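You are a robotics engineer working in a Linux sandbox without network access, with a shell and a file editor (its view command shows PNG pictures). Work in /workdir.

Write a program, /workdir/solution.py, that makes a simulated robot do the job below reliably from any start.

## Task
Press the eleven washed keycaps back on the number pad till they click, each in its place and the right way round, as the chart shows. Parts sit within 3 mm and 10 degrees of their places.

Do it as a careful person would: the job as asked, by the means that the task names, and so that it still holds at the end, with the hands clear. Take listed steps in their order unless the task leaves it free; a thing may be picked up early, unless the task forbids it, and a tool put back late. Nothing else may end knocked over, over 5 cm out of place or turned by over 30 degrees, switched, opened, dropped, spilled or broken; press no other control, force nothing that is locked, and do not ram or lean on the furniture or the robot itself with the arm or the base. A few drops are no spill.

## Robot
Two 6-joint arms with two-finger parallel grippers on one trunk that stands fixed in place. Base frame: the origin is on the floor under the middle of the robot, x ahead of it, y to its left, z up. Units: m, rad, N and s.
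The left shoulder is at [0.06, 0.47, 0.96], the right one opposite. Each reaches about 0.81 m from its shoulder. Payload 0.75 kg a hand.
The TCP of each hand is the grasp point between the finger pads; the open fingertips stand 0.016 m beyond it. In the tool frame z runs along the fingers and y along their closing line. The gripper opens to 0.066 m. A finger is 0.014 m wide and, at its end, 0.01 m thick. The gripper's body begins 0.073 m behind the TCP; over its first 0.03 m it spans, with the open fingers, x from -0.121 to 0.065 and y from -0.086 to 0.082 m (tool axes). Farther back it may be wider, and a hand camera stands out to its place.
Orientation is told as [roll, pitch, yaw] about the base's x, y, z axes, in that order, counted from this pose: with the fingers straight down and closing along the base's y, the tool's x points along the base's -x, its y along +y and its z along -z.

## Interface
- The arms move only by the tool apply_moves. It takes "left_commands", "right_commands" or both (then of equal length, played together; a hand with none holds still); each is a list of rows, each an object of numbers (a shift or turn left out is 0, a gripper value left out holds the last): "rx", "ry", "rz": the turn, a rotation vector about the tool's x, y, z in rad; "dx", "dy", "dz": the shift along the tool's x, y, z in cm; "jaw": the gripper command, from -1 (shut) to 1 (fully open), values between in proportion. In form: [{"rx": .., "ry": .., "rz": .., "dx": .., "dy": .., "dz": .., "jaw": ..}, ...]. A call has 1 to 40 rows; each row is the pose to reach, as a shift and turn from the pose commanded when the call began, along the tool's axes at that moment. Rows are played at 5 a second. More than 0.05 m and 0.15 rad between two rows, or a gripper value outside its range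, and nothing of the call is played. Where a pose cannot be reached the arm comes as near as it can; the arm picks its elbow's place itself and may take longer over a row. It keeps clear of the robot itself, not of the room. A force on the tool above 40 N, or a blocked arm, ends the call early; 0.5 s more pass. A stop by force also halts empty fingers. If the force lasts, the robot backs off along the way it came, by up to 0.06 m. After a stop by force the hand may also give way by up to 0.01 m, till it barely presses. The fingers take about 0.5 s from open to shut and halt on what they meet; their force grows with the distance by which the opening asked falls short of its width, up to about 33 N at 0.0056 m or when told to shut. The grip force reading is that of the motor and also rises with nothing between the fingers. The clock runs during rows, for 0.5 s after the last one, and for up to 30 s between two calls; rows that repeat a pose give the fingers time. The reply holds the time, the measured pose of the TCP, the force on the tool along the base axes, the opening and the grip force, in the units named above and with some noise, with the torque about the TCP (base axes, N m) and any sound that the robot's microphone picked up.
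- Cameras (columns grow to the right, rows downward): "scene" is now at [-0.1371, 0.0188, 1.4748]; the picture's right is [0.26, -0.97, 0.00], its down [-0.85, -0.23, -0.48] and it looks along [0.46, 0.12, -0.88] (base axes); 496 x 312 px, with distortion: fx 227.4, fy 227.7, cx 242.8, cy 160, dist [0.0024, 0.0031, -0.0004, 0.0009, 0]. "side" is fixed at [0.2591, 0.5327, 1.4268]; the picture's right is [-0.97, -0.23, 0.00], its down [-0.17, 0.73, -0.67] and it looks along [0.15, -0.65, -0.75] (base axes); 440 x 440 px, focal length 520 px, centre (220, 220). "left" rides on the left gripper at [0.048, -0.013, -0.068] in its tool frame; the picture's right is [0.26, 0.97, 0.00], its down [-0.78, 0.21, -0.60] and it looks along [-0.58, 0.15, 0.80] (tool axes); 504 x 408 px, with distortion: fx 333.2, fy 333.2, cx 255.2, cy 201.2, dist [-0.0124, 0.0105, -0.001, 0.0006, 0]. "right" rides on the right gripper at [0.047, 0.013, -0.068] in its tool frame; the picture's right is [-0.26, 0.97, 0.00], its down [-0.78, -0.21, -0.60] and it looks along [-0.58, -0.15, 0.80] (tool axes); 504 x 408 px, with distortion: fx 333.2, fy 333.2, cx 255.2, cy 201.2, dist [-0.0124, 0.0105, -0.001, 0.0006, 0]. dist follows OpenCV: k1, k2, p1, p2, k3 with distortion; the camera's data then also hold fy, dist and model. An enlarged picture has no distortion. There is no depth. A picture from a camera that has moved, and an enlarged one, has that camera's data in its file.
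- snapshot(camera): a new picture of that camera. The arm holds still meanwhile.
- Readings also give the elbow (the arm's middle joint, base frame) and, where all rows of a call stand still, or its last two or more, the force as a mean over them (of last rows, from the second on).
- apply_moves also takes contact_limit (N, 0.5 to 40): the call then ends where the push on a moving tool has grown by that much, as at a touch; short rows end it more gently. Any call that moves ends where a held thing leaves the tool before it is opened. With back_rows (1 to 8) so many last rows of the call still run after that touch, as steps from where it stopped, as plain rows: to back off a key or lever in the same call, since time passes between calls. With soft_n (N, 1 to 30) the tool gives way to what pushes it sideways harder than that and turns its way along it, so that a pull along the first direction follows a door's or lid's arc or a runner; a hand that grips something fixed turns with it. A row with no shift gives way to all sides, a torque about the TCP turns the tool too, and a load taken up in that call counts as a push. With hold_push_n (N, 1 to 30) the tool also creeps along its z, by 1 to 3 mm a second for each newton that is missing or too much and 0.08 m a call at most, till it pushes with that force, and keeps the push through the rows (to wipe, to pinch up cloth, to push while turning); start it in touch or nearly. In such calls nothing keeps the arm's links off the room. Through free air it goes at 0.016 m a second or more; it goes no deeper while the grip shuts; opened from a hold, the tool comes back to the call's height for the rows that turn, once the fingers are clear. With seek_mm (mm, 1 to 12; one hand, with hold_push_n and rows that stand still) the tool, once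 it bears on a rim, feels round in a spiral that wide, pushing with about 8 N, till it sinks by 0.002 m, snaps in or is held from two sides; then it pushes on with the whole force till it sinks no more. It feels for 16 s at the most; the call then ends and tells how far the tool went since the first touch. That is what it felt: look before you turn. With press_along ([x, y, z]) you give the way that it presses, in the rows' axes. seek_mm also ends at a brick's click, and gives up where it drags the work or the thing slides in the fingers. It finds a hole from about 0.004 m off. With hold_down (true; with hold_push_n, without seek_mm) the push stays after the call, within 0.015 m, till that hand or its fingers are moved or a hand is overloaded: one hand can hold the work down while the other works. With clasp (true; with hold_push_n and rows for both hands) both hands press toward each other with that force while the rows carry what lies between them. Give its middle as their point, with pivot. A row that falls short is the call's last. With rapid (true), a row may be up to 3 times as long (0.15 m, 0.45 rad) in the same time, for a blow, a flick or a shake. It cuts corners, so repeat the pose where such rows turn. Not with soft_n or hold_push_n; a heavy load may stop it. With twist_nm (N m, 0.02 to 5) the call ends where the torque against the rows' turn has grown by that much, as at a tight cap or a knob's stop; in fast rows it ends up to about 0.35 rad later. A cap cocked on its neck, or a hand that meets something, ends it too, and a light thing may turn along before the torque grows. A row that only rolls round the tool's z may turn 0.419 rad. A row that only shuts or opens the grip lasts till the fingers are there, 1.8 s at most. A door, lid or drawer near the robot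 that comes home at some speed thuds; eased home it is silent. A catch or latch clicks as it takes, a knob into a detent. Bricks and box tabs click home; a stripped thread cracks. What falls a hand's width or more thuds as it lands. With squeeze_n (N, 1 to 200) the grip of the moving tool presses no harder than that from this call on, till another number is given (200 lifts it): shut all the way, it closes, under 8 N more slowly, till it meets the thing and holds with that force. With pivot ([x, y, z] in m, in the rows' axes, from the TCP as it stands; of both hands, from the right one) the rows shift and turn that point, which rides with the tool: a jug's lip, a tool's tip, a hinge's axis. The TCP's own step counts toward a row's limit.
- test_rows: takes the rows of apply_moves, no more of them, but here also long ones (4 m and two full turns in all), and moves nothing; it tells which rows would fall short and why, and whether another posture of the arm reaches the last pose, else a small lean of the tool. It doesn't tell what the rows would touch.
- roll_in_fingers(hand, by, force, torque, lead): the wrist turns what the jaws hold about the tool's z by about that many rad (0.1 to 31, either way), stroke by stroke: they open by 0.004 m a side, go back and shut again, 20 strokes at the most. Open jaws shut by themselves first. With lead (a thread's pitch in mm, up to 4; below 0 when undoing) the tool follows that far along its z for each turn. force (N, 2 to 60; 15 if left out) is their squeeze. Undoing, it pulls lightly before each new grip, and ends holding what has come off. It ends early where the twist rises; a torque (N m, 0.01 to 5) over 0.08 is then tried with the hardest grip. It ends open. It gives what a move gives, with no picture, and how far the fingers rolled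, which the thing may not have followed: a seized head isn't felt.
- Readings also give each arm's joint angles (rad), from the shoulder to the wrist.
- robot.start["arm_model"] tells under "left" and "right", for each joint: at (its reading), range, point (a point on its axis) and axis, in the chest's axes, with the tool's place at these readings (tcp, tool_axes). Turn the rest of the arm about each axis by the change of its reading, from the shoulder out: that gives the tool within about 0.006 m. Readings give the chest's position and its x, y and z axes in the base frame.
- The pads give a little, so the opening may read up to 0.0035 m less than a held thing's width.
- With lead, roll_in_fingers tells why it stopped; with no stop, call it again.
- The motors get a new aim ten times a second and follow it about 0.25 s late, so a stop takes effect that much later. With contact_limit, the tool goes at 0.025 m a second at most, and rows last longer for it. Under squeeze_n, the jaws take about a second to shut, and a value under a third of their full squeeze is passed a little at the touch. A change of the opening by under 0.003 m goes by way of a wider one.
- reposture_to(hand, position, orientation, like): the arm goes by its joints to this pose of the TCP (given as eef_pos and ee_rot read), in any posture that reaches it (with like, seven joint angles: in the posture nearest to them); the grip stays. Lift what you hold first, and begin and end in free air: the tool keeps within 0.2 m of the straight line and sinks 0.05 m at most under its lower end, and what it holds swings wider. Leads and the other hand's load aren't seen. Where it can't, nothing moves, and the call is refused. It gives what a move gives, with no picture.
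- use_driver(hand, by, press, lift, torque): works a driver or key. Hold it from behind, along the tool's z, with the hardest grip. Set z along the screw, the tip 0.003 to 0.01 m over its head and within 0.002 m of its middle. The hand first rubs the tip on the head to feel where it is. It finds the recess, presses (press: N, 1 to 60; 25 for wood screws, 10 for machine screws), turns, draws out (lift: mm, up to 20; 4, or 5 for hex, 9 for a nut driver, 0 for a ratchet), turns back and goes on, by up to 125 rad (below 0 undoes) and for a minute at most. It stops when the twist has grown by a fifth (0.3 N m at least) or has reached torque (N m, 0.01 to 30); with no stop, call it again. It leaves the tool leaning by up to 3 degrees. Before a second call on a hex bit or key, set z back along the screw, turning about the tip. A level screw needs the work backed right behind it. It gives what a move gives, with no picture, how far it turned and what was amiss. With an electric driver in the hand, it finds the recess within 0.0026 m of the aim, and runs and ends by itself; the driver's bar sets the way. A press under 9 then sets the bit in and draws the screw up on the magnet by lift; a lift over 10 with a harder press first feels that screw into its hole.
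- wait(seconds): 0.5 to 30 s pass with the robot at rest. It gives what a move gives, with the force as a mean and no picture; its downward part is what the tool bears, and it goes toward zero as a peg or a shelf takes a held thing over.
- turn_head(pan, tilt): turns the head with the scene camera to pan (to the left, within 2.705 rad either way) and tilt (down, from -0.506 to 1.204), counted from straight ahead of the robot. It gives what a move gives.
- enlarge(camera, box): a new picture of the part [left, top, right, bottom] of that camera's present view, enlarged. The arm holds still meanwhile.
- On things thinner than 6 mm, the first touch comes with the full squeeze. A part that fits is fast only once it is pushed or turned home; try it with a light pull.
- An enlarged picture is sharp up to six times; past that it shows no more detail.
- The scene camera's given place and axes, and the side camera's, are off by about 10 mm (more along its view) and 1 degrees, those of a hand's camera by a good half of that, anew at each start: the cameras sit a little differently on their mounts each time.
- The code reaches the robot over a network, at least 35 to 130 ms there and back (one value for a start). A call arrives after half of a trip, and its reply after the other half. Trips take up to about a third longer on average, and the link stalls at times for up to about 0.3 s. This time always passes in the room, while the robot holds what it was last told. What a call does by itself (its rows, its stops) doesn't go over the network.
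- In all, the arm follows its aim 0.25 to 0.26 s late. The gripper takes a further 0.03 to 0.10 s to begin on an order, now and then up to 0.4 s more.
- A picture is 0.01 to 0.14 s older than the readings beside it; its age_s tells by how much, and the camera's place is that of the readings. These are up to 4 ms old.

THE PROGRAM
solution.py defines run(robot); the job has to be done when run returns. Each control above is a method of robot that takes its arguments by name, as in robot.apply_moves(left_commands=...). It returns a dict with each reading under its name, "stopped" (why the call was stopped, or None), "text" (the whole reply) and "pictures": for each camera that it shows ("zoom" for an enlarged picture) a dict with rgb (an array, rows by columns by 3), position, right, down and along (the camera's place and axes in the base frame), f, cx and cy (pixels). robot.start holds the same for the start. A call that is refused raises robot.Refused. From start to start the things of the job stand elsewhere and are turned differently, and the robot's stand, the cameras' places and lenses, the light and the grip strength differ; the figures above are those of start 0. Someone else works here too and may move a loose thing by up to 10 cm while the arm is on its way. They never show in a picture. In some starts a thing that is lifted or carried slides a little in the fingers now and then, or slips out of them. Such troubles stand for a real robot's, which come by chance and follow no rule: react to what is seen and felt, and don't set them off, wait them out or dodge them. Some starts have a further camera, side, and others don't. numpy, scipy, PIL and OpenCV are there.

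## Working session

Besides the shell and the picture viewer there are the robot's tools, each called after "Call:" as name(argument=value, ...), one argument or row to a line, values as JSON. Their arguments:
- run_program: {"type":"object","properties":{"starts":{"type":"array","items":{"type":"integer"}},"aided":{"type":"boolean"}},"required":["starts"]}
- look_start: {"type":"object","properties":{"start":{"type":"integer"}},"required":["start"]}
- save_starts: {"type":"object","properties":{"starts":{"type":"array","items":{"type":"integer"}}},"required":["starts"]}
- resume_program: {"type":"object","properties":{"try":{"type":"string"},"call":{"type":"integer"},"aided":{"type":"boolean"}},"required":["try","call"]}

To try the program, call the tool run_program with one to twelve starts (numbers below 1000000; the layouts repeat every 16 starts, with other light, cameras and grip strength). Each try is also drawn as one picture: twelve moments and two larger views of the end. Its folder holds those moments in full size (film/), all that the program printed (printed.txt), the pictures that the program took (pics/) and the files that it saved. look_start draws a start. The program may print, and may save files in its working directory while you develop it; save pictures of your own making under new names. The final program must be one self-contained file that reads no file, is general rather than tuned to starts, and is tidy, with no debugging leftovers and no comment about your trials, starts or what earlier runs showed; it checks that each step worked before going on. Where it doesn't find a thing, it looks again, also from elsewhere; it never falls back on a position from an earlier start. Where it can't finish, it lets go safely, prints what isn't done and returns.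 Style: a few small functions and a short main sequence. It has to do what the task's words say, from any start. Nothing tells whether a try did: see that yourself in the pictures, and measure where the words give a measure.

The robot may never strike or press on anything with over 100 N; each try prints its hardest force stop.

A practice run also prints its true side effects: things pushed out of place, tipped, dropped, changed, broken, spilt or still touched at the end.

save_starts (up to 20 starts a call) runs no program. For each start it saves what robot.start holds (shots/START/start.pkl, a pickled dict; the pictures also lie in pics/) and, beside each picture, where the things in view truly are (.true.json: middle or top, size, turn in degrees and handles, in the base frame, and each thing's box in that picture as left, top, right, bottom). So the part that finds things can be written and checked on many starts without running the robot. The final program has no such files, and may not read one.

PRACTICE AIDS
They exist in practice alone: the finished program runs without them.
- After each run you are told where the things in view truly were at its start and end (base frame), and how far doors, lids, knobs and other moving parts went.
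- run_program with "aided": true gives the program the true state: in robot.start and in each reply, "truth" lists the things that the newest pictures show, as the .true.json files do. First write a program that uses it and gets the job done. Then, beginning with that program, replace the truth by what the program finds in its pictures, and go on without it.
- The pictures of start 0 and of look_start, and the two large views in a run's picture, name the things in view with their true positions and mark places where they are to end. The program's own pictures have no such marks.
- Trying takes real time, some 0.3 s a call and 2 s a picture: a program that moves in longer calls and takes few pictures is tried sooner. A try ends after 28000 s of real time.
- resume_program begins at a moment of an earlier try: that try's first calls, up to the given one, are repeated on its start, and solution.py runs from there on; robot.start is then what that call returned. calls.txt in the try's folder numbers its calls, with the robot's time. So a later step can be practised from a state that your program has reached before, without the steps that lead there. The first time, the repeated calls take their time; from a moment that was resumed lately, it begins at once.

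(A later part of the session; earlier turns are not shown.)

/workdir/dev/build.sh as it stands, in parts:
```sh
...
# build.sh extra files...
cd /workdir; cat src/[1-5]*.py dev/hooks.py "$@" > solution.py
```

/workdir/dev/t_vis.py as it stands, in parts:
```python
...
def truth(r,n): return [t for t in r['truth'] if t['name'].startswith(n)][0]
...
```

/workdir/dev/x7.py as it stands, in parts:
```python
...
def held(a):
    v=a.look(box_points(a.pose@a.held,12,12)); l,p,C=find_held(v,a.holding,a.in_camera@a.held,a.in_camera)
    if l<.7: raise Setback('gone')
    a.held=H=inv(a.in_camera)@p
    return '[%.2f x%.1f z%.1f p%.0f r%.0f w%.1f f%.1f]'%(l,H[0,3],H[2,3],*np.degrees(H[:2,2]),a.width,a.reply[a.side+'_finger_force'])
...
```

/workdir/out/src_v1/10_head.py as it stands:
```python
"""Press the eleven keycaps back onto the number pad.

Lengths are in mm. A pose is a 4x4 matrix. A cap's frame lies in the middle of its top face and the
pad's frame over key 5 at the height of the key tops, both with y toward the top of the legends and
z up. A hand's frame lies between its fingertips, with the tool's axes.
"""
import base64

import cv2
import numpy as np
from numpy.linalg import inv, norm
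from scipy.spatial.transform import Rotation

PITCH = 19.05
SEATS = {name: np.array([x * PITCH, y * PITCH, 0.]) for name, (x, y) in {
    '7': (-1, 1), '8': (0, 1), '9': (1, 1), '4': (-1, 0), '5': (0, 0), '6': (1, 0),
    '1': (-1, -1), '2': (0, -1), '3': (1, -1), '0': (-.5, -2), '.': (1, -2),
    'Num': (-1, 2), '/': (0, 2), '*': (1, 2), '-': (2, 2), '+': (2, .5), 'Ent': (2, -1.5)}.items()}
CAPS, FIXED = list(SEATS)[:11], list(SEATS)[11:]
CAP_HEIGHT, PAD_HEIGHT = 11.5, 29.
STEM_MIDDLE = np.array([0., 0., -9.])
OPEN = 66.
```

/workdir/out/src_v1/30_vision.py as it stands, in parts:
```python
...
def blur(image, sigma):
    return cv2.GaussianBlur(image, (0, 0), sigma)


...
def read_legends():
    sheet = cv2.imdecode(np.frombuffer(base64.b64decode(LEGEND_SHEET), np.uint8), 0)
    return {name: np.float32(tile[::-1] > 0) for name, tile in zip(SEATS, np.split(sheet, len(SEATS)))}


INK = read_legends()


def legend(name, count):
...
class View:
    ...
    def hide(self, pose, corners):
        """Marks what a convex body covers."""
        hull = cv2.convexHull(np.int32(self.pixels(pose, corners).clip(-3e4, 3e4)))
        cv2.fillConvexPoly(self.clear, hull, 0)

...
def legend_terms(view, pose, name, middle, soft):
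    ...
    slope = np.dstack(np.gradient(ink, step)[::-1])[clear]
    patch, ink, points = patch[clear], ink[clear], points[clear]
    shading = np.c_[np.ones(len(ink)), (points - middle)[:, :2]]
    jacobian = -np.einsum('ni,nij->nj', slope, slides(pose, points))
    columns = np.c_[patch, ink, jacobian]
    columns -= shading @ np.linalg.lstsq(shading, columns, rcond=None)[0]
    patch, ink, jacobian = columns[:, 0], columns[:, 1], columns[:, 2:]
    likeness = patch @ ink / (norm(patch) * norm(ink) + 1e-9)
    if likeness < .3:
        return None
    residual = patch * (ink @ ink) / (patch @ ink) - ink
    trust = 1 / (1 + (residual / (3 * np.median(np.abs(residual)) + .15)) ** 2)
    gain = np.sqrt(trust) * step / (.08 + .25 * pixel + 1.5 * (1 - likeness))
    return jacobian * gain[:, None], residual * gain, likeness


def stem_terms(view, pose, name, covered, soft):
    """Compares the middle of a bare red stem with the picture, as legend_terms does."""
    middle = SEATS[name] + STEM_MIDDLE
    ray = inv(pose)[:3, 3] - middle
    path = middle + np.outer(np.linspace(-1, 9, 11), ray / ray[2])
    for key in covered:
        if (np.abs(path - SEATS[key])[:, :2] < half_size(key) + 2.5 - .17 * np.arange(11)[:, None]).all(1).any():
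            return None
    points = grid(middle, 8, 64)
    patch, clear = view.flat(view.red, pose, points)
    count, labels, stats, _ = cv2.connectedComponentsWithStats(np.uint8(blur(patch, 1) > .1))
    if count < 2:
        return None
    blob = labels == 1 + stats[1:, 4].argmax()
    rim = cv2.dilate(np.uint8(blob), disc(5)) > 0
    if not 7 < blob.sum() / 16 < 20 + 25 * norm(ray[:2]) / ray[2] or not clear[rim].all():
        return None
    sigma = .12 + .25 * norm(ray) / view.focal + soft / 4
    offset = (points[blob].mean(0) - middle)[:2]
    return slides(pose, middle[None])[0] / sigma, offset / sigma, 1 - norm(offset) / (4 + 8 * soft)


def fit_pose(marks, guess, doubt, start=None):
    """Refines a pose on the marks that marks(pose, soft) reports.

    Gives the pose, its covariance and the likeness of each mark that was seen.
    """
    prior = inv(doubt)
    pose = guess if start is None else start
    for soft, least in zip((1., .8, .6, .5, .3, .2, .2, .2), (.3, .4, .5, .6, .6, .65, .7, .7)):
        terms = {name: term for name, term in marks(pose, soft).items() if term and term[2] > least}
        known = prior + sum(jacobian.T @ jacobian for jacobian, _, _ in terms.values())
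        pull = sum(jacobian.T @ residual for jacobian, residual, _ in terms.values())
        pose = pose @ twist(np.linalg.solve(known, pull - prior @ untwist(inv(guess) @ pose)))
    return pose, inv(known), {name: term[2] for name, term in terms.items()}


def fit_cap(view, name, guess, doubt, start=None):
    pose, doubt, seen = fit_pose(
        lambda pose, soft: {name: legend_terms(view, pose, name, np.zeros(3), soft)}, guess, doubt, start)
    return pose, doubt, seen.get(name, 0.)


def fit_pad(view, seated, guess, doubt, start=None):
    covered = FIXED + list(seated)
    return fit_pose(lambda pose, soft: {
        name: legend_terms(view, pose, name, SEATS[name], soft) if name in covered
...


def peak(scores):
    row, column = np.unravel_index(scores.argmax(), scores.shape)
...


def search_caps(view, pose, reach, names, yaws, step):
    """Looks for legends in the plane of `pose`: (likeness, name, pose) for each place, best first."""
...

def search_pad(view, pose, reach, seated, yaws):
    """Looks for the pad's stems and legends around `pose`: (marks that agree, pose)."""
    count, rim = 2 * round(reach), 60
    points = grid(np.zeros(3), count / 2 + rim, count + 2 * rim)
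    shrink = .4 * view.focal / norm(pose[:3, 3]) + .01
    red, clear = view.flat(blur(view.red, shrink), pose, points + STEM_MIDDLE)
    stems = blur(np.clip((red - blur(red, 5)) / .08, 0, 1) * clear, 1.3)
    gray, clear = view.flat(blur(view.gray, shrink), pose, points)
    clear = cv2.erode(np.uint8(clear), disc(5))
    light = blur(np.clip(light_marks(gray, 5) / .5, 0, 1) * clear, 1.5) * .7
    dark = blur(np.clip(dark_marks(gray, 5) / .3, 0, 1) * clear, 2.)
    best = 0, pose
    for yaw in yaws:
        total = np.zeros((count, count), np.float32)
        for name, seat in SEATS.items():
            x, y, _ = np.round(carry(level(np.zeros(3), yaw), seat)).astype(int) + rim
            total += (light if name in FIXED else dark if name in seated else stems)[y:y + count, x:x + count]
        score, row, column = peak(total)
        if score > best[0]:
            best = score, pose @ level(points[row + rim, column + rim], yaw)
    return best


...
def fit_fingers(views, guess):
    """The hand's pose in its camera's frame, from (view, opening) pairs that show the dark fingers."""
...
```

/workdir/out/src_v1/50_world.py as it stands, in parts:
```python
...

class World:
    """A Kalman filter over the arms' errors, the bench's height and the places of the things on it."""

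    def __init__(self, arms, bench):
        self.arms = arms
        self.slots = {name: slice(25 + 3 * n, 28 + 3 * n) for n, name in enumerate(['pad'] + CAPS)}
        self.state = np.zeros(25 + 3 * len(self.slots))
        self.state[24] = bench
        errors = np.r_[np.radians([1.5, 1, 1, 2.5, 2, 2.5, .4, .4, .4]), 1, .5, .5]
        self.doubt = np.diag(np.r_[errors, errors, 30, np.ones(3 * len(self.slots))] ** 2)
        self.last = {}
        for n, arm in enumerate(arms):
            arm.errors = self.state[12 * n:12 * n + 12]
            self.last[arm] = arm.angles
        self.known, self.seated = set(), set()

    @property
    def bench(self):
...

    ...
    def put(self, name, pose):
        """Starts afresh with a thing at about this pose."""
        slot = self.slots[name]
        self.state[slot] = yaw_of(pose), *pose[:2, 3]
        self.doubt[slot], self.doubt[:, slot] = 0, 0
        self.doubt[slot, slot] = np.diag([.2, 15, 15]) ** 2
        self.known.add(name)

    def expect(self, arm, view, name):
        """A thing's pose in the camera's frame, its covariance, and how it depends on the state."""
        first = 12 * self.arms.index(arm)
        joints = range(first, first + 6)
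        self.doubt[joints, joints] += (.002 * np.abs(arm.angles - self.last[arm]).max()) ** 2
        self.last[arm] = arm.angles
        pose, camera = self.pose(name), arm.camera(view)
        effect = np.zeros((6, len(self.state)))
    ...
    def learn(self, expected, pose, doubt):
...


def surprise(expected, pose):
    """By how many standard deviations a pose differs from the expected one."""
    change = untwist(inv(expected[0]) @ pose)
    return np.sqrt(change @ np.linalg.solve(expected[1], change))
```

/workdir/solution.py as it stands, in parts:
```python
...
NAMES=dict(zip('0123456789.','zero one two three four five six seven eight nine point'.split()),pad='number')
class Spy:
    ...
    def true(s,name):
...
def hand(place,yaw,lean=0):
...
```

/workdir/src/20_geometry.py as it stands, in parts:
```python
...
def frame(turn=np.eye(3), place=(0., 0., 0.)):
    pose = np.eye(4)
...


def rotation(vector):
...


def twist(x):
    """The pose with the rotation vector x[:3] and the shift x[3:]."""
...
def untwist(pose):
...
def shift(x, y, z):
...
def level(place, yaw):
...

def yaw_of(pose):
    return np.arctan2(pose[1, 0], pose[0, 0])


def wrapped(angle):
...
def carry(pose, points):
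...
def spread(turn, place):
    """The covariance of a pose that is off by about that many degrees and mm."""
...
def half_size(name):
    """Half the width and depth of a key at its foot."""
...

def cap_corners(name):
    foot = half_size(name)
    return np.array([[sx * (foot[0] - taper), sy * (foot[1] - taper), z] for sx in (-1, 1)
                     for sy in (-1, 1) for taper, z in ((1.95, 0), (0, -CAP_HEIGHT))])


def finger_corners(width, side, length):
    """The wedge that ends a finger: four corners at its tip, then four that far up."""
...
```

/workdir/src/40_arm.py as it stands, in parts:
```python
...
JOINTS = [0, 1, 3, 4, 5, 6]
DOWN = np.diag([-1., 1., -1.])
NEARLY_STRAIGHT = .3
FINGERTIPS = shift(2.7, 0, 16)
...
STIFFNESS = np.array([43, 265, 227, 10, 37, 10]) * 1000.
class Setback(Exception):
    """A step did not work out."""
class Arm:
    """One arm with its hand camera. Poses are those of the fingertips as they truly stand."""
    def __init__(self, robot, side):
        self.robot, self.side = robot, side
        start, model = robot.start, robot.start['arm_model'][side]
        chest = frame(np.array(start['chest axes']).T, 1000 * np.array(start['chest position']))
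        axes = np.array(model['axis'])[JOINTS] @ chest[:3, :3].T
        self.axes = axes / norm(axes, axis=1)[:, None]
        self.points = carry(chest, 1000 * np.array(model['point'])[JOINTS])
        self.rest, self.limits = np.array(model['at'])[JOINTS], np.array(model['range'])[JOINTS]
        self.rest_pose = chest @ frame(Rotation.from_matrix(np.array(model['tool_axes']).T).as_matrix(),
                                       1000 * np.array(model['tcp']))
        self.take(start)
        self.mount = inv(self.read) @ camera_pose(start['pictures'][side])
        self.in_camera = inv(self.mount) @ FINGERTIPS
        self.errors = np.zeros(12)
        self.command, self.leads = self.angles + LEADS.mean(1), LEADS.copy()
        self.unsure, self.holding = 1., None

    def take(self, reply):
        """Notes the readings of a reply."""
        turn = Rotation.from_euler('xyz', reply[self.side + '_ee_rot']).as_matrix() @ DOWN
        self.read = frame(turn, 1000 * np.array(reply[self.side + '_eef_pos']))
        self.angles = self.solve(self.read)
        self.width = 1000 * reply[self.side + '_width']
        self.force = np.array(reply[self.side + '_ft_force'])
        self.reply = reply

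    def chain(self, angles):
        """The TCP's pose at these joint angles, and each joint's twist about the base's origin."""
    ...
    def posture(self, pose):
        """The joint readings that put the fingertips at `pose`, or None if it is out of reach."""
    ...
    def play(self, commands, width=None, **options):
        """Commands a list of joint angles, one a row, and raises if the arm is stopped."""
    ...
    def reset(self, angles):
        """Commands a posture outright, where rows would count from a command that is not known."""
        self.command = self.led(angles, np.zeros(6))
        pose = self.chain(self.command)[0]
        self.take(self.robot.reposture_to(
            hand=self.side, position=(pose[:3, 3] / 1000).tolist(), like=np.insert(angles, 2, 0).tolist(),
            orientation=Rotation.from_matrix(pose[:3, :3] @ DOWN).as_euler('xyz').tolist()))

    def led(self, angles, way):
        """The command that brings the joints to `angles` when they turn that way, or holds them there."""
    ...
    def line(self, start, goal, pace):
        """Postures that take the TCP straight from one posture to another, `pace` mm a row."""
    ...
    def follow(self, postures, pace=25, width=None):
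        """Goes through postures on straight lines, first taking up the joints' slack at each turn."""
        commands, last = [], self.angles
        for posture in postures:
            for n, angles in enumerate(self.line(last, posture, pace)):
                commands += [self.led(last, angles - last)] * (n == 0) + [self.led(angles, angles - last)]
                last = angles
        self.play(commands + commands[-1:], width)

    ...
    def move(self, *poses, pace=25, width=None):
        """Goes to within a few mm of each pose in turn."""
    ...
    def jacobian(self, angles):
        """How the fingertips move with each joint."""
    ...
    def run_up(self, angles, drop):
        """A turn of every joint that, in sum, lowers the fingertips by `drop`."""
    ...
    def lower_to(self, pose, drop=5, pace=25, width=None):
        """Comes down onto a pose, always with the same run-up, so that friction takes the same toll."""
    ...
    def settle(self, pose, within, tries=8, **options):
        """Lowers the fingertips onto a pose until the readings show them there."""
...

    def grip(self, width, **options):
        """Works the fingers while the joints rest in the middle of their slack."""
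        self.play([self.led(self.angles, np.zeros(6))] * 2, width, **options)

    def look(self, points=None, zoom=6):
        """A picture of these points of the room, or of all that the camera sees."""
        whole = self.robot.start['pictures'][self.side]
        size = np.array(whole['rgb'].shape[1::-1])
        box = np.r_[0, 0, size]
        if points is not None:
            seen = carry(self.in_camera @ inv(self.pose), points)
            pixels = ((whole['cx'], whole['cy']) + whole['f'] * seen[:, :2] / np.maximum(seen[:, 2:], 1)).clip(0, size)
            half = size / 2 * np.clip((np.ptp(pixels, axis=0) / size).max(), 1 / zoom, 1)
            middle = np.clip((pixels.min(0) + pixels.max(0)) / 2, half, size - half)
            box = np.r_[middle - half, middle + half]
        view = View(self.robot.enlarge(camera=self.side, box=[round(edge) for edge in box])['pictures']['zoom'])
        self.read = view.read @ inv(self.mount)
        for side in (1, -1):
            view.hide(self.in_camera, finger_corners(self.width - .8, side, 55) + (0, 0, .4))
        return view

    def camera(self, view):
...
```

View /workdir/out/m.png

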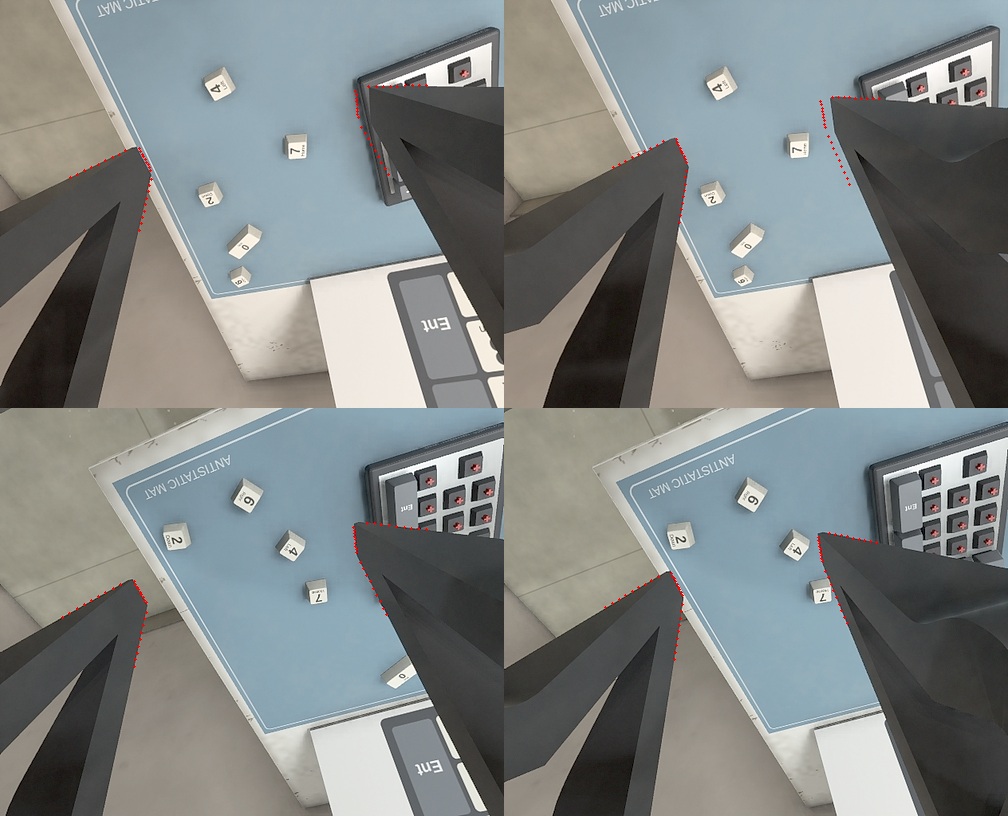

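```bash
cd /workdir; python3 - <<'EOF'
s=open('src/30_vision.py').read()
s=s.replace('''    if likeness < .3:
        return None
''','''    if likeness < .3:
        return MISMATCH
''').replace('''    if count < 2:
        return None
''','''    if not clear[20:44, 20:44].all():
        return None
    if count < 2:
        return MISMATCH
''').replace('''INK = read_legends()
''','''INK = read_legends()
MISMATCH = None, None, 0.
''').replace('''        terms = {name: term for name, term in marks(pose, soft).items() if term and term[2] > least}
        known = prior + sum(jacobian.T @ jacobian for jacobian, _, _ in terms.values())
        pull = sum(jacobian.T @ residual for jacobian, residual, _ in terms.values())
''','''        terms = {name: term for name, term in marks(pose, soft).items() if term}
        good = [term for term in terms.values() if term[2] > least]
        known = prior + sum(jacobian.T @ jacobian for jacobian, _, _ in good)
        pull = sum(jacobian.T @ residual for jacobian, residual, _ in good)
''').replace("the likeness of each mark that was seen.","the likeness of each mark that was in sight.")
s=s.replace('''def search_pad(''','''def red_clusters(view):
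    """Rays of the camera toward the places that show the most small red spots."""
    spots = blur(np.clip((view.red - blur(view.red, 3) - .01) / .03, 0, 1), 12)
    for _ in range(3):
        _, row, column = peak(spots)
        cv2.circle(spots, (int(column), int(row)), 45, 0, -1)
        yield np.r_[((column, row) - view.centre) / view.focal, 1]


def search_pad(''')
open('src/30_vision.py','w').write(s)

g=open('src/20_geometry.py').read()
g=g.replace('''def yaw_of(''','''def hand(place, yaw, lean=0.):
    """A hand that faces `yaw` and points down, or by -lean ahead."""
    return level(place, yaw) @ frame(DOWN @ rotation((0, lean, 0)))


def at_height(pose, z):
    """The same pose, raised to z if it is lower."""
    return shift(0, 0, max(0, z - pose[2, 3])) @ pose


def tilt_of(pose):
    return np.arccos(np.clip(pose[2, 2], -1, 1))


def yaw_of(''').replace('''def cap_corners(''','''def rectangle(pose, half):
    return carry(pose, [(x * half[0], y * half[1], 0) for x in (-1, 1) for y in (-1, 1)])


def cap_corners(''')
g=g.rstrip('\n')+'''


def finger_points(width, lengths=(0, 8, 16, 28, 42, 60)):
    """Points that span both fingers, with their blunt ends."""
    return np.array([(x * max(TIP, 5 + .275 * up), side * (width / 2 + y * max(10, 2 + .44 * up)), -up)
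                     for up in lengths for x in (-1, 0, 1) for y in (0, .5, 1) for side in (1, -1)])

'''
open('src/20_geometry.py','w').write(g)

h=open('src/10_head.py').read()
h=h.replace("import base64\n","import base64\nfrom collections import namedtuple\nfrom itertools import product\n").replace("OPEN = 66.\n",'''PAD_MIDDLE, PAD_HALF = np.array([9.5, 3., 0.]), np.array([46., 60.])
OPEN, TIP = 66., 6.
DOWN = np.diag([-1., 1., -1.])
''')
open('src/10_head.py','w').write(h)

s=open('src/40_arm.py').read()
s=s.replace("DOWN = np.diag([-1., 1., -1.])\n","")
s=s.replace("        self.take(start)\n","        self.clicks = 0\n        self.take(start)\n")
s=s.replace("        self.reply = reply\n","        self.clicks += sum('snap' in line or 'click' in line for line in reply['text'].split('\\n') if line.startswith('heard'))\n        self.reply = reply\n")
s=s.replace('''        """Goes through postures on straight lines, first taking up the joints' slack at each turn."""''','''        """Goes through postures on straight lines, and ends in the middle of the joints' slack, where they don't creep."""''')
s=s.replace("self.play(commands + commands[-1:], width)","self.play(commands + commands[-1:] * 2 + [self.led(last, 0)], width)")
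s=s.replace("self.led(angles, np.zeros(6))","self.led(angles, 0)")
a=s.index("    def grip("); b=s.index("    def look(")
s=s[:a]+'''    def push(self, pose, force):
        """Bears down with about that many newtons on what stands at `pose`."""
        angles = self.reach(pose)
        self.play([self.led(angles, self.run_up(angles, 5)) - self.jacobian(angles)[2] * force / STIFFNESS] * 2)

    def grip(self, width, squeeze=200):
        self.play([self.command], width, squeeze_n=squeeze)

'''+s[b:]
s=s.replace('''            view.hide(self.in_camera, finger_corners(self.width - .8, side, 55) + (0, 0, .4))
        return view
''','''            view.hide(self.in_camera, finger_corners(self.width - .8, side, 55) + (0, 0, .4))
        return view
''').replace("self.unsure, self.holding = 1., None","self.unsure, self.holding, self.held = 1., None, None")
open('src/40_arm.py','w').write(s)

w=open('src/50_world.py').read()
w=w.replace('''        self.known, self.seated = set(), set()
''','''        self.known, self.seated = set(), set()
        self.places, self.failures = [], []
''').replace('''        self.known.add(name)

''','''        self.known.add(name)
        self.places += list(rectangle(pose @ shift(*PAD_MIDDLE), PAD_HALF)[:, :2]) if name == 'pad' else [pose[:2, 3]]

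    def nudge(self, name):
        """Allows for a thing having been pushed a little."""
        slot = self.slots[name]
        self.doubt[slot, slot] += np.diag([.02, 2, 2]) ** 2

''').replace('''def surprise(''','''    def heights(self, points, ignore=()):
        """How far points lie above the pad, the loose caps and the robot's deck."""
        tops = np.where(points[:, 0] < DECK_FRONT, DECK_TOP, -np.inf)
        for name in self.known - self.seated - set(ignore):
            pose = self.pose(name)
            middle, half = (PAD_MIDDLE, PAD_HALF) if name == 'pad' else (0, half_size(name))
            over = (np.abs(carry(inv(pose), points) - middle)[:, :2] < half + 2.5).all(1)
            tops[over] = np.maximum(tops[over], pose[2, 3])
        return points[:, 2] - tops

    def trespass(self, points):
        """How deep points reach into what may stand around the caps: the chart behind, parts at the sides."""
        low, high = np.min(self.places, 0), np.max(self.places, 0)
        x, y, z = (points - (0, 0, self.bench)).T
        behind = np.minimum(x - high[0] - 25 - z / 2, 285 - z)
        beside = np.minimum(np.maximum(low[1] - y, y - high[1]) - 60, 88 - z)
        return max(0, behind.max()) + max(0, beside.max()) / 3


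def surprise(''').replace("\n\n    def heights","\n    def heights",1).replace('''class World:''','''DECK_FRONT, DECK_TOP = 180., 845.


class World:''')
open('src/50_world.py','w').write(w)
EOF
cat > src/55_moving.py <<'EOF'
# ---------------------------------------------------------------- getting about

BODY = np.array(list(product(np.linspace(-124, 62, 8), np.linspace(-86, 86, 7), (-89, -119))))


def clash(world, pose, width, margin=0., ignore=()):
    """A cost for how badly the hand is in the way of things at this pose."""
    points = carry(pose, np.vstack([BODY, finger_points(width)]))
    deep = margin - world.heights(points, ignore).min()
    low = world.bench + 40 - points[:len(BODY), 2].min()
    return (deep > 0) * (6 + min(deep, 20)) + .3 * world.trespass(points) + .1 * max(low, 0) if deep > 0 \
        else .3 * world.trespass(points) + .1 * max(low, 0)


def travel(world, arm, goal, height=50, width=None):
    """Goes up, across and down to `goal`, as low as is clear of everything."""
    routes = []
    for lift in (0, 15, 35, 60, 100, 150):
        ends = [arm.posture(at_height(pose, world.bench + height + lift)) for pose in (arm.pose, goal)]
        if any(angles is None for angles in ends):
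            continue
        poses = [arm.chain(angles + arm.errors[:6])[0] @ FINGERTIPS for angles in arm.line(*ends, 20)]
        routes.append((max(clash(world, pose, max(arm.width, width or 0), 7, [arm.holding]) for pose in poses), lift, ends))
        if routes[-1][0] < .1:
            break
    if not routes:
        raise Setback('out of reach')
    postures, last = [], arm.angles
    for angles in min(routes, key=lambda route: route[0] + route[1] / 200)[2] + [arm.reach(goal)]:
        if np.abs(angles - last).max() > .002 or not postures and angles is not last:
            postures.append(angles)
        last = angles
    arm.follow(postures, width=width)


def parking(arm):
    return hand((280, np.sign(arm.points[0, 1]) * 420, 940), 0)


def make_room(world, arm):
    """Parks the other arm."""
    for other in world.arms:
        if other is not arm and norm((other.pose - parking(other))[:3, 3]) > 40:
            travel(world, other, parking(other), width=OPEN)


def bearing(arm, point):
    return np.arctan2(*(point - arm.points[0])[1::-1])


def view_from(world, arm, point, distance, turn=0.):
    """Takes the hand's camera to about that distance from a point; tells whether it could."""
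    for farther, part, lean in product((1, 1.3, 1.7), (1, .5, 0), (.15, -.1, -.3, -.5)):
        back = distance * farther
        pose = hand(point, bearing(arm, point) + turn * part, lean) @ shift(.34 * back - 45, 0, 84 - .94 * back)
        angles = arm.posture(pose)
        if angles is not None and angles[2] > .55 and clash(world, pose, OPEN, 25) < 1:
            make_room(world, arm)
            travel(world, arm, pose, width=OPEN)
            return True
    return False


def nearest_arm(world, point):
    return min(world.arms, key=lambda arm: norm(point - arm.points[1]) + .15 * norm(point - arm.pose[:3, 3]))


EOF
cat > src/60_looking.py <<'EOF'
# ---------------------------------------------------------------- looking

def agrees(seen):
    """Whether enough of the pad's marks are where they should be."""
    good = sum(likeness > .75 for likeness in seen.values())
    return good >= max(4, .75 * len(seen))


def measure(world, arm, view, name, fit, start):
    """Fits a thing from `start` and, if fit(...) accepts it, learns from that. Gives its pose in the room."""
    for _ in range(2):
        expected = world.expect(arm, view, name)
        result = fit(expected[0], expected[1], start)
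        if result is not None and surprise(expected, result[0]) < 5:
            world.learn(expected, *result)
            return arm.camera(view) @ result[0]
        result = fit(start, spread(4, 8), start)
        if result is None or tilt_of(arm.camera(view) @ result[0]) > .2:
            return None
        start = result[0]
        world.put(name, arm.camera(view) @ start)
    return None


def see_pad(world, arm, view=None, reaches=(8, 45)):
    """The pad's pose if it is about where it is expected, else None."""
    def fit(guess, doubt, start):
        pose, doubt, seen = fit_pad(view, world.seated, guess, doubt, start)
        return (pose, doubt) if agrees(seen) else None

    view = view or look_at_pad(world, arm)
    for reach in reaches:
        guess = world.expect(arm, view, 'pad')[0]
        start = search_pad(view, guess, reach, world.seated, np.radians(np.arange(-reach, reach + 1, 2)))[1]
        pose = measure(world, arm, view, 'pad', fit, start)
        if pose is not None:
            return pose
    return None


def look_at_pad(world, arm):
    return arm.look(rectangle(world.pose('pad') @ shift(*PAD_MIDDLE), PAD_HALF + 2))


def measure_cap(world, arm, view, name, start, least):
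    def fit(guess, doubt, start):
        pose, doubt, likeness = fit_cap(view, name, guess, doubt, start)
        return (pose, doubt) if likeness > least else None

    return measure(world, arm, view, name, fit, start)


def see_cap(world, arm, name):
    """A cap's pose if it stands about where it is expected, else None."""
    view = arm.look(rectangle(world.pose(name), (20, 20)))
    found = search_caps(view, world.expect(arm, view, name)[0], 16, [name], np.radians(np.arange(-15, 16, 5)), .45)
    return measure_cap(world, arm, view, name, found[0][2], .96) if found else None


def locate_cap(view, name, guess, reach=9):
    """A cap's pose near `guess`, which may be off by a tilt as well: (likeness, pose)."""
    pose, _, likeness = fit_cap(view, name, guess, spread(5, 1.5))
    best = likeness, pose
    for tilt in ((0, 0), (.2, 0), (-.2, 0), (0, .2), (0, -.2)):
        if best[0] > .98:
            break
        for _, _, pose in search_caps(view, guess @ twist([*tilt, 0, 0, 0, 0]), reach, [name], (-.2, 0, .2), .4)[:1]:
            for _ in range(2):
                pose, _, likeness = fit_cap(view, name, guess, spread(12, 3), pose)
            best = max(best, (likeness, pose), key=lambda trial: trial[0])
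    return best


def see_held(arm, view=None):
    """Notes how the cap sits between the fingers, and raises if it is gone."""
    view = view or arm.look(rectangle(arm.pose @ arm.held, (13, 13)))
    likeness, pose = locate_cap(view, arm.holding, arm.in_camera @ arm.held)
    if likeness < .85:
        raise Setback('the cap is not between the fingers')
    arm.held = inv(arm.in_camera) @ pose
    view.hide(pose, cap_corners(arm.holding) * 1.05)


def spot_caps(world, arm, point):
    """Looks around a point of the bench and notes the loose caps that stand there."""
    view = arm.look(rectangle(shift(*point), (85, 85)))
    names = [name for name in CAPS if name not in world.seated]
    plane = inv(arm.camera(view)) @ shift(*point)
    for _, _, rough in search_caps(view, plane, 85, names, np.radians(np.arange(0, 360, 12)), .7)[:10]:
        trials = [search_caps(view, rough, 2, [name], np.radians(np.arange(0, 360, 12)), .5) for name in names]
        trials = sorted((trial[0] for trial in trials if trial), key=lambda trial: -trial[0])[:3]
        fits = [(name, *fit_cap(view, name, start, spread([1, 1, 8], [3, 3, 1.5]))) for _, name, start in trials]
        for name, pose, _, likeness in sorted(fits, key=lambda fit: -fit[3])[:1]:
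            if likeness > .95:
                if name not in world.known:
                    world.put(name, arm.camera(view) @ pose)
                measure_cap(world, arm, view, name, pose, .95)


def find_caps(world, names, around, reach):
    """Looks over the bench, from `around` outward and then from other sides, till these caps are found."""
    world.known -= set(names)
    far = np.max(world.places, 0)[0] + 130
    for turn, offset in ((0, 0), (.7, 65)):
        points = [np.r_[around + (x, y), world.bench + CAP_HEIGHT] for x, y in product(np.arange(-390, 391, 130) + offset, repeat=2)]
        points = [point for point in points if norm(point[:2] - around) < reach and DECK_FRONT < point[0] < far]
        while points and not world.known.issuperset(names):
            point = min(points, key=lambda point: norm(point[:2] - around) + .5 * min(
                norm((point - arm.pose[:3, 3])[:2]) for arm in world.arms))
            points = [other for other in points if other is not point]
            arm = nearest_arm(world, point)
            if view_from(world, arm, point, 270, turn):
                spot_caps(world, arm, point)


def spot_pad(arm, heights, seated):
    """The pad's pose by the arm's readings, if it is in sight with its key tops at one of these heights."""
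    whole = arm.look()
    camera = arm.camera(whole)
    for ray in red_clusters(whole):
        ray = camera[:3, :3] @ ray
        planes = [shift(*(camera[:3, 3] + ray * (z - camera[2, 3]) / min(ray[2], -.2))) for z in heights]
        view = arm.look(rectangle(planes[len(planes) // 2], (80, 80)))
        planes = [inv(arm.camera(view)) @ plane for plane in planes]
        _, start = max((search_pad(view, plane, 40, seated, np.radians(np.arange(0, 360, 3))) for plane in planes),
                       key=lambda trial: trial[0])
        pose, _, seen = fit_pad(view, seated, start, spread(4, 15))
        if agrees(seen) and len(seen) > 10:
            return arm.camera(view) @ pose
    return None


def find_pad(world, heights):
    """Looks for the pad from high above the bench, with either hand."""
    for (x, y, lean), arm in product(((380, 120, .2), (440, 60, 0), (280, 180, .3), (400, 280, 0)), world.arms):
        for other in world.arms:
            if other is not arm:
                other.move(at_height(parking(other), 1020))
        arm.move(hand((x, np.sign(arm.points[0, 1]) * y, 1020), 0, lean), width=OPEN)
        pose = spot_pad(arm, heights, world.seated)
        if pose is not None:
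            return pose
    raise Setback('the pad is nowhere to be seen')


def find_fingers(world, arm):
    """Measures where the fingers are in the camera; the brightest of several pictures shows them on a light ground."""
    pad, views = world.pose('pad')[:3, 3], {}
    for count, (width, turn) in enumerate(((66, -.7), (66, 0), (42, 0), (42, .7), (66, .7), (42, -.7), (66, 0), (42, 0))):
        point = pad + (-30, np.sign(arm.points[0, 1]) * (130 - 25 * (count // 4)), 0)
        if count == 0 or count == 4:
            view_from(world, arm, point, 240)
            home = arm.pose
        arm.move(home @ twist([0, 0, turn, 0, 0, 0]), width=width)
        view = arm.look()
        if width in views:
            view.gray = np.maximum(view.gray, views[width][0].gray)
        views[width] = view, arm.width
        if count % 4 == 3:
            pose, contrast = fit_fingers(list(views.values()), arm.in_camera)
            if contrast > .21:
                break
    arm.in_camera = pose


def calibrate(world, arm):
    """Learns the arm's errors from pictures of the pad."""
    find_fingers(world, arm)
    for distance, turn in ((210, 0), (170, 1.2), (140, -1.2)):
        if view_from(world, arm, carry(world.pose('pad'), PAD_MIDDLE), distance, turn):
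            see_pad(world, arm, reaches=(45,))


EOF
cat > src/70_planning.py <<'EOF'
# ---------------------------------------------------------------- planning

DEPTH, SQUEEZE = 9., 2.
LEANS = {0: 0, -16: .8, -23: 1.1, -30: 1.6, -40: 3.5, 16: 1.2, 23: 1.8}
RELAY = 4.
Option = namedtuple('Option', 'cost arm hold')


def hold_at(depth, yaw, lean):
    """The hand's pose on a cap, with the lowest part of the fingertips over the cap's middle."""
    return hand((0, 0, -depth), yaw, lean) @ shift(TIP * np.sign(lean), 0, 0)


def span(name, hold):
    """How wide the cap's foot is between the fingers."""
    return 2 * half_size(name) @ np.abs(hold[:2, 1])


def options(world, name, skews=(0,)):
    return [Option(cost + .15 * abs(skew), arm, hold_at(DEPTH, np.radians(yaw + skew), np.radians(lean)))
            for arm, yaw, skew, (lean, cost) in product(world.arms, (0, 90, 180, 270), skews, LEANS.items())]


def strain(world, name, option, pose):
    """A cost for having a cap at `pose` in this hold."""
    pose = pose @ option.hold
    angles = option.arm.posture(pose)
    if angles is None:
        return np.inf
    tight = np.array([angles[1] - 1.08, .6 - angles[2], .5 - angles[4], abs(angles[5]) - 2.7, abs(angles[3]) - 1.2])
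    failed = sum(3 for failure in world.failures if np.abs(inv(failure) @ pose - np.eye(4)).max(1) @ (1, 1, 1, 0) < 12
                 and norm((failure - pose)[:3, :3]) < .4)
    return 10 * tight.clip(0).sum() + clash(world, pose, span(name, option.hold) + 8, ignore=[name]) + failed


def ranked(world, name, candidates, pose):
    """The options that can have the cap at `pose`, with that cost added, best first."""
    costed = [option._replace(cost=option.cost + strain(world, name, option, pose)) for option in candidates]
    return sorted((option for option in costed if option.cost < np.inf), key=lambda option: option.cost)


def release_height(world, name, hold):
    """How near to its seat the hand can take a cap before the fingers meet the keys around it."""
    tips = carry(hold, finger_points(span(name, hold) + 3, (0, 5))) + SEATS[name]
    floors = np.full(len(tips), -5.5)
    for key in FIXED + list(world.seated):
        floors[(np.abs(tips - SEATS[key])[:, :2] < half_size(key) - .5).all(1)] = .5
    return max(4., (floors - tips[:, 2]).max())


def free_spots(world, name):
    """Places on the bench, among those of the caps, where there is room to put one down."""
    hull = cv2.convexHull(np.float32(world.places))
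    pad = carry(world.pose('pad'), PAD_MIDDLE)[:2]
    spots = [world.pose(name)[:2, 3]] + [pad + step for step in product(np.arange(-140, 141, 35.), repeat=2)]
    ring = carry(shift(0, 0, world.bench), np.array(list(product((-24, -12, 0, 12, 24), (-24, -12, 0, 12, 24), [0]))))
    return [spot for spot in spots if cv2.pointPolygonTest(hull, tuple(spot), False) >= 0
            and world.heights(ring + (*spot, 0), [name]).min() >= 0]


def plan(world, name):
    """How to take up a cap, and where to put it down on the way if one hold can't do it all (else None)."""
    here, seat = world.pose(name), world.pose('pad') @ shift(*SEATS[name]) @ shift(0, 0, DEPTH + 1)
    placing = [option._replace(cost=option.cost + (release_height(world, name, option.hold) > 6) * (.5 + 3 * (name == '0')))
               for option in ranked(world, name, options(world, name), seat)]
    best = [(option.cost, option, None) for option in ranked(world, name, placing, here)[:1]]
    if best and best[0][0] < RELAY + min(option.cost for option in placing):
        return best[0][1:]
    fetching = ranked(world, name, options(world, name, (0,) if name == '0' and 0 else (0, -18, 18, -36, 36)), here)[:6]
    for spot, yaw in product(free_spots(world, name), np.radians(np.arange(0, 360, 30))):
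        there = level((*spot, here[2, 3]), yaw)
        detour = RELAY + (norm(spot - here[:2, 3]) + norm(spot - seat[:2, 3])) / 200
        if best and fetching and placing and detour + fetching[0].cost + placing[0].cost > best[0][0]:
            continue
        for first in ranked(world, name, fetching, there)[:1]:
            for second in ranked(world, name, placing[:8], there)[:1]:
                best = sorted(best + [(detour + first.cost + second.cost, first, there)], key=lambda route: route[0])[:1]
    if not best:
        raise Setback('out of reach')
    return best[0][1:]


EOF
cat > src/80_skills.py <<'EOF'
# ---------------------------------------------------------------- handling

def sighted(pose):
    if pose is None:
        raise Moved('it is not where it was')
    return pose


class Moved(Setback):
    """A thing has to be looked for."""


def pick(world, name, option):
    """Takes a cap up lightly and near its foot: a hard grip would shoot it out by its sloping sides."""
    arm, hold = option.arm, option.hold
    make_room(world, arm)
    travel(world, arm, shift(0, 0, 40) @ world.pose(name) @ hold, width=span(name, hold) + 16)
    cap = sighted(see_cap(world, arm, name))
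    arm.settle(shift(0, 0, DEPTH + 5) @ cap @ hold, 2.5, width=span(name, hold) + 8)
    cap = sighted(see_cap(world, arm, name))
    world.failures.append(cap @ hold)
    if not arm.settle(cap @ hold, 1., tries=6):
        raise Setback('the fingers do not get down beside the cap')
    arm.holding, arm.held = name, inv(arm.pose) @ cap
    arm.grip(0, SQUEEZE)
    for _ in range(4):
        width = arm.width
        arm.play([arm.command])
        if width - arm.width < .3:
            break
    see_held(arm)
    world.failures.pop()


def let_go(world, arm):
    arm.grip(arm.width + 5)
    name, arm.holding = arm.holding, None
    arm.move(shift(0, 0, 20) @ arm.pose, pace=10)
    return name


def put_down(world, arm, there, hold):
    """Stands the held cap on the bench."""
    goal = there @ hold
    travel(world, arm, shift(0, 0, 10) @ goal, 42 if norm((goal - arm.pose)[:2, 3]) > 25 else 12)
    see_held(arm)
    foot = min(carry(goal @ arm.held, cap_corners(arm.holding))[:, 2].min(), carry(goal, finger_points(arm.width, [0]))[:, 2].min())
    arm.settle(shift(0, 0, world.bench + .7 - foot) @ goal, 2.5, tries=3)
    world.put(arm.holding, arm.pose @ arm.held)
    let_go(world, arm)


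def aim(world, arm):
    """Looks at the held cap and the pad; gives the cap's seat."""
    view = look_at_pad(world, arm)
    see_held(arm, view)
    return sighted(see_pad(world, arm, view)) @ shift(*SEATS[arm.holding])


def set_on_stem(world, arm):
    """Lets the held cap go close over its stem."""
    name = arm.holding
    travel(world, arm, world.pose('pad') @ shift(*SEATS[name]) @ shift(0, 0, 24) @ inv(arm.held), 42)
    for attempt in range(6):
        seat = aim(world, arm)
        goal = seat @ shift(0, 0, release_height(world, name, inv(arm.held))) @ inv(arm.held)
        miss = untwist(inv(goal) @ arm.pose)
        if attempt and norm((goal - arm.pose)[:3, 3] * (1, 1, .5)) < .8 + .1 * attempt and norm(miss[:3]) < .06:
            let_go(world, arm)
            return
        if attempt == 0:
            arm.lower_to(shift(0, 0, 5) @ goal)
        arm.settle(goal, .7, tries=5)
        world.nudge('pad')
    raise Setback('the cap does not come to rest over its stem')


def see_on_pad(world, arm, name):
    """The seat of a cap that has been let go there, and the cap's pose from that seat."""
    arm.grip(max(arm.width, 44))
    world.nudge('pad')
    view = look_at_pad(world, arm)
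    view.clear, clear = view.clear.copy(), view.clear
    view.hide(world.expect(arm, view, 'pad')[0] @ shift(*SEATS[name]) @ shift(0, 0, 2), cap_corners(name))
    seat = sighted(see_pad(world, arm, view)) @ shift(*SEATS[name])
    view.clear = clear
    likeness, pose = locate_cap(view, name, inv(arm.camera(view)) @ seat @ shift(0, 0, 1))
    return seat, inv(seat) @ arm.camera(view) @ pose if likeness > .9 else None


def press(world, arm, seat, cap):
    """Presses a cap with the shut fingertips, harder and harder; tells whether it clicked."""
    turn = inv(seat) @ arm.pose
    hold = hold_at(0, yaw_of(turn) + np.pi, np.arcsin(turn[2, 0]) * (abs(turn[2, 0]) > .15))
    arm.grip(0)
    arm.settle(seat @ shift(0, 0, cap[2, 3] + 3.5) @ hold, 1.2, tries=5)
    clicks = arm.clicks
    for force in (0, 5, 9, 13, 17, 21):
        arm.push(seat @ hold, force)
        if arm.clicks > clicks:
            break
    arm.move(seat @ shift(0, 0, 25) @ hold)
    return arm.clicks > clicks


EOF
cat > dev/x9.py <<'EOF'
def say(*a): print('%4.0f'%max(x.reply['t'] for x in W.arms),*a)
def tr(name):
    t=R.truth.get(NAMES[name]); return t and ((np.array(t['centre'])*1e3).round().tolist(),t['tilt'],t['yaw'],t['foot_top_z'][1])
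def fmt(T): return 'xyz %s rot %s'%(T[:3,3].round(1),np.degrees(untwist(T)[:3]).round(0))
def setup(robot):
    global W,R; R=robot
    arms=[Arm(robot,s) for s in ('left','right')]
    for a in arms: a.reset(a.reach(at_height(parking(a),1020)))
    W=w=World(arms,740)
    pad=find_pad(w,np.arange(680,861,20)); w.state[24]=pad[2,3]-PAD_HEIGHT; w.put('pad',pad); say('pad',pad[:3,3],robot.true('pad')[:3,3])
    for a in sorted(arms,key=lambda a:norm(a.pose[:3,3]-pad[:3,3])):
        calibrate(w,a); say(a.side,'fingers',(inv(inv(a.mount)@FINGERTIPS)@a.in_camera)[:3,3],'errors',np.degrees(a.errors[:9]),a.errors[9:],'bench %.1f'%w.bench)
    return w
def main(robot):
    w=setup(robot)
    find_caps(w,CAPS,carry(w.pose('pad'),PAD_MIDDLE)[:2],400)
    say('found',{n:(w.pose(n)-robot.true(n))[:2,3].round().tolist() for n in w.known},'bench %.1f'%w.bench)
    for name in '0.456827913':
      for attempt in range(4):
        try:
            if name not in w.known: find_caps(w,[name],w.pose(name)[:2,3],250)
            if name not in w.known: say(name,'LOST',tr(name)); break
            option,there=plan(w,name); a=option.arm
            say('==',name,a.side,'cost %.1f'%option.cost,'yaw %.0f lean %.0f'%(np.degrees(wrapped(yaw_of(option.hold)+np.pi)),np.degrees(np.arcsin(option.hold[2,0]))),'at',w.pose(name)[:2,3].round(),'relay' if there is not None else '', there[:2,3].round() if there is not None else '')
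            pick(w,name,option); say(' held',fmt(a.held@option.hold),'w %.1f'%a.width)
            if there is not None: put_down(w,a,there,option.hold); continue
            set_on_stem(w,a); say(' let go',fmt(a.held@option.hold),'height %.1f'%release_height(w,name,inv(a.held)))
            seat,cap=see_on_pad(w,a,name); say(' lies',cap is not None and fmt(cap),tr(name))
            if cap is None: break
            ok=press(w,a,seat,cap); seat,cap=see_on_pad(w,a,name); say(' click' if ok else ' NO CLICK',cap is not None and fmt(cap),tr(name))
            w.seated.add(name); break
        except Setback as e:
            say(' SETBACK',e); a.holding=None; a.play([a.command],max(a.width+5,24)); a.move(at_height(a.pose,w.bench+70)); a.reset(a.angles); w.known.discard(name)
    for a in w.arms: travel(w,a,parking(a))
EOF
dev/build.sh dev/x9.py; python3 -c "import ast;ast.parse(open('solution.py').read())"; sed -i 's/^cd \/workdir; cat src\/\[1-5\]/cd \/workdir; cat src\/[1-8]/' dev/build.sh; dev/build.sh dev/x9.py;  python3 -m pyflakes solution.py 2>&1 | head
```

```text
python3.13: No module named pyflakes
```

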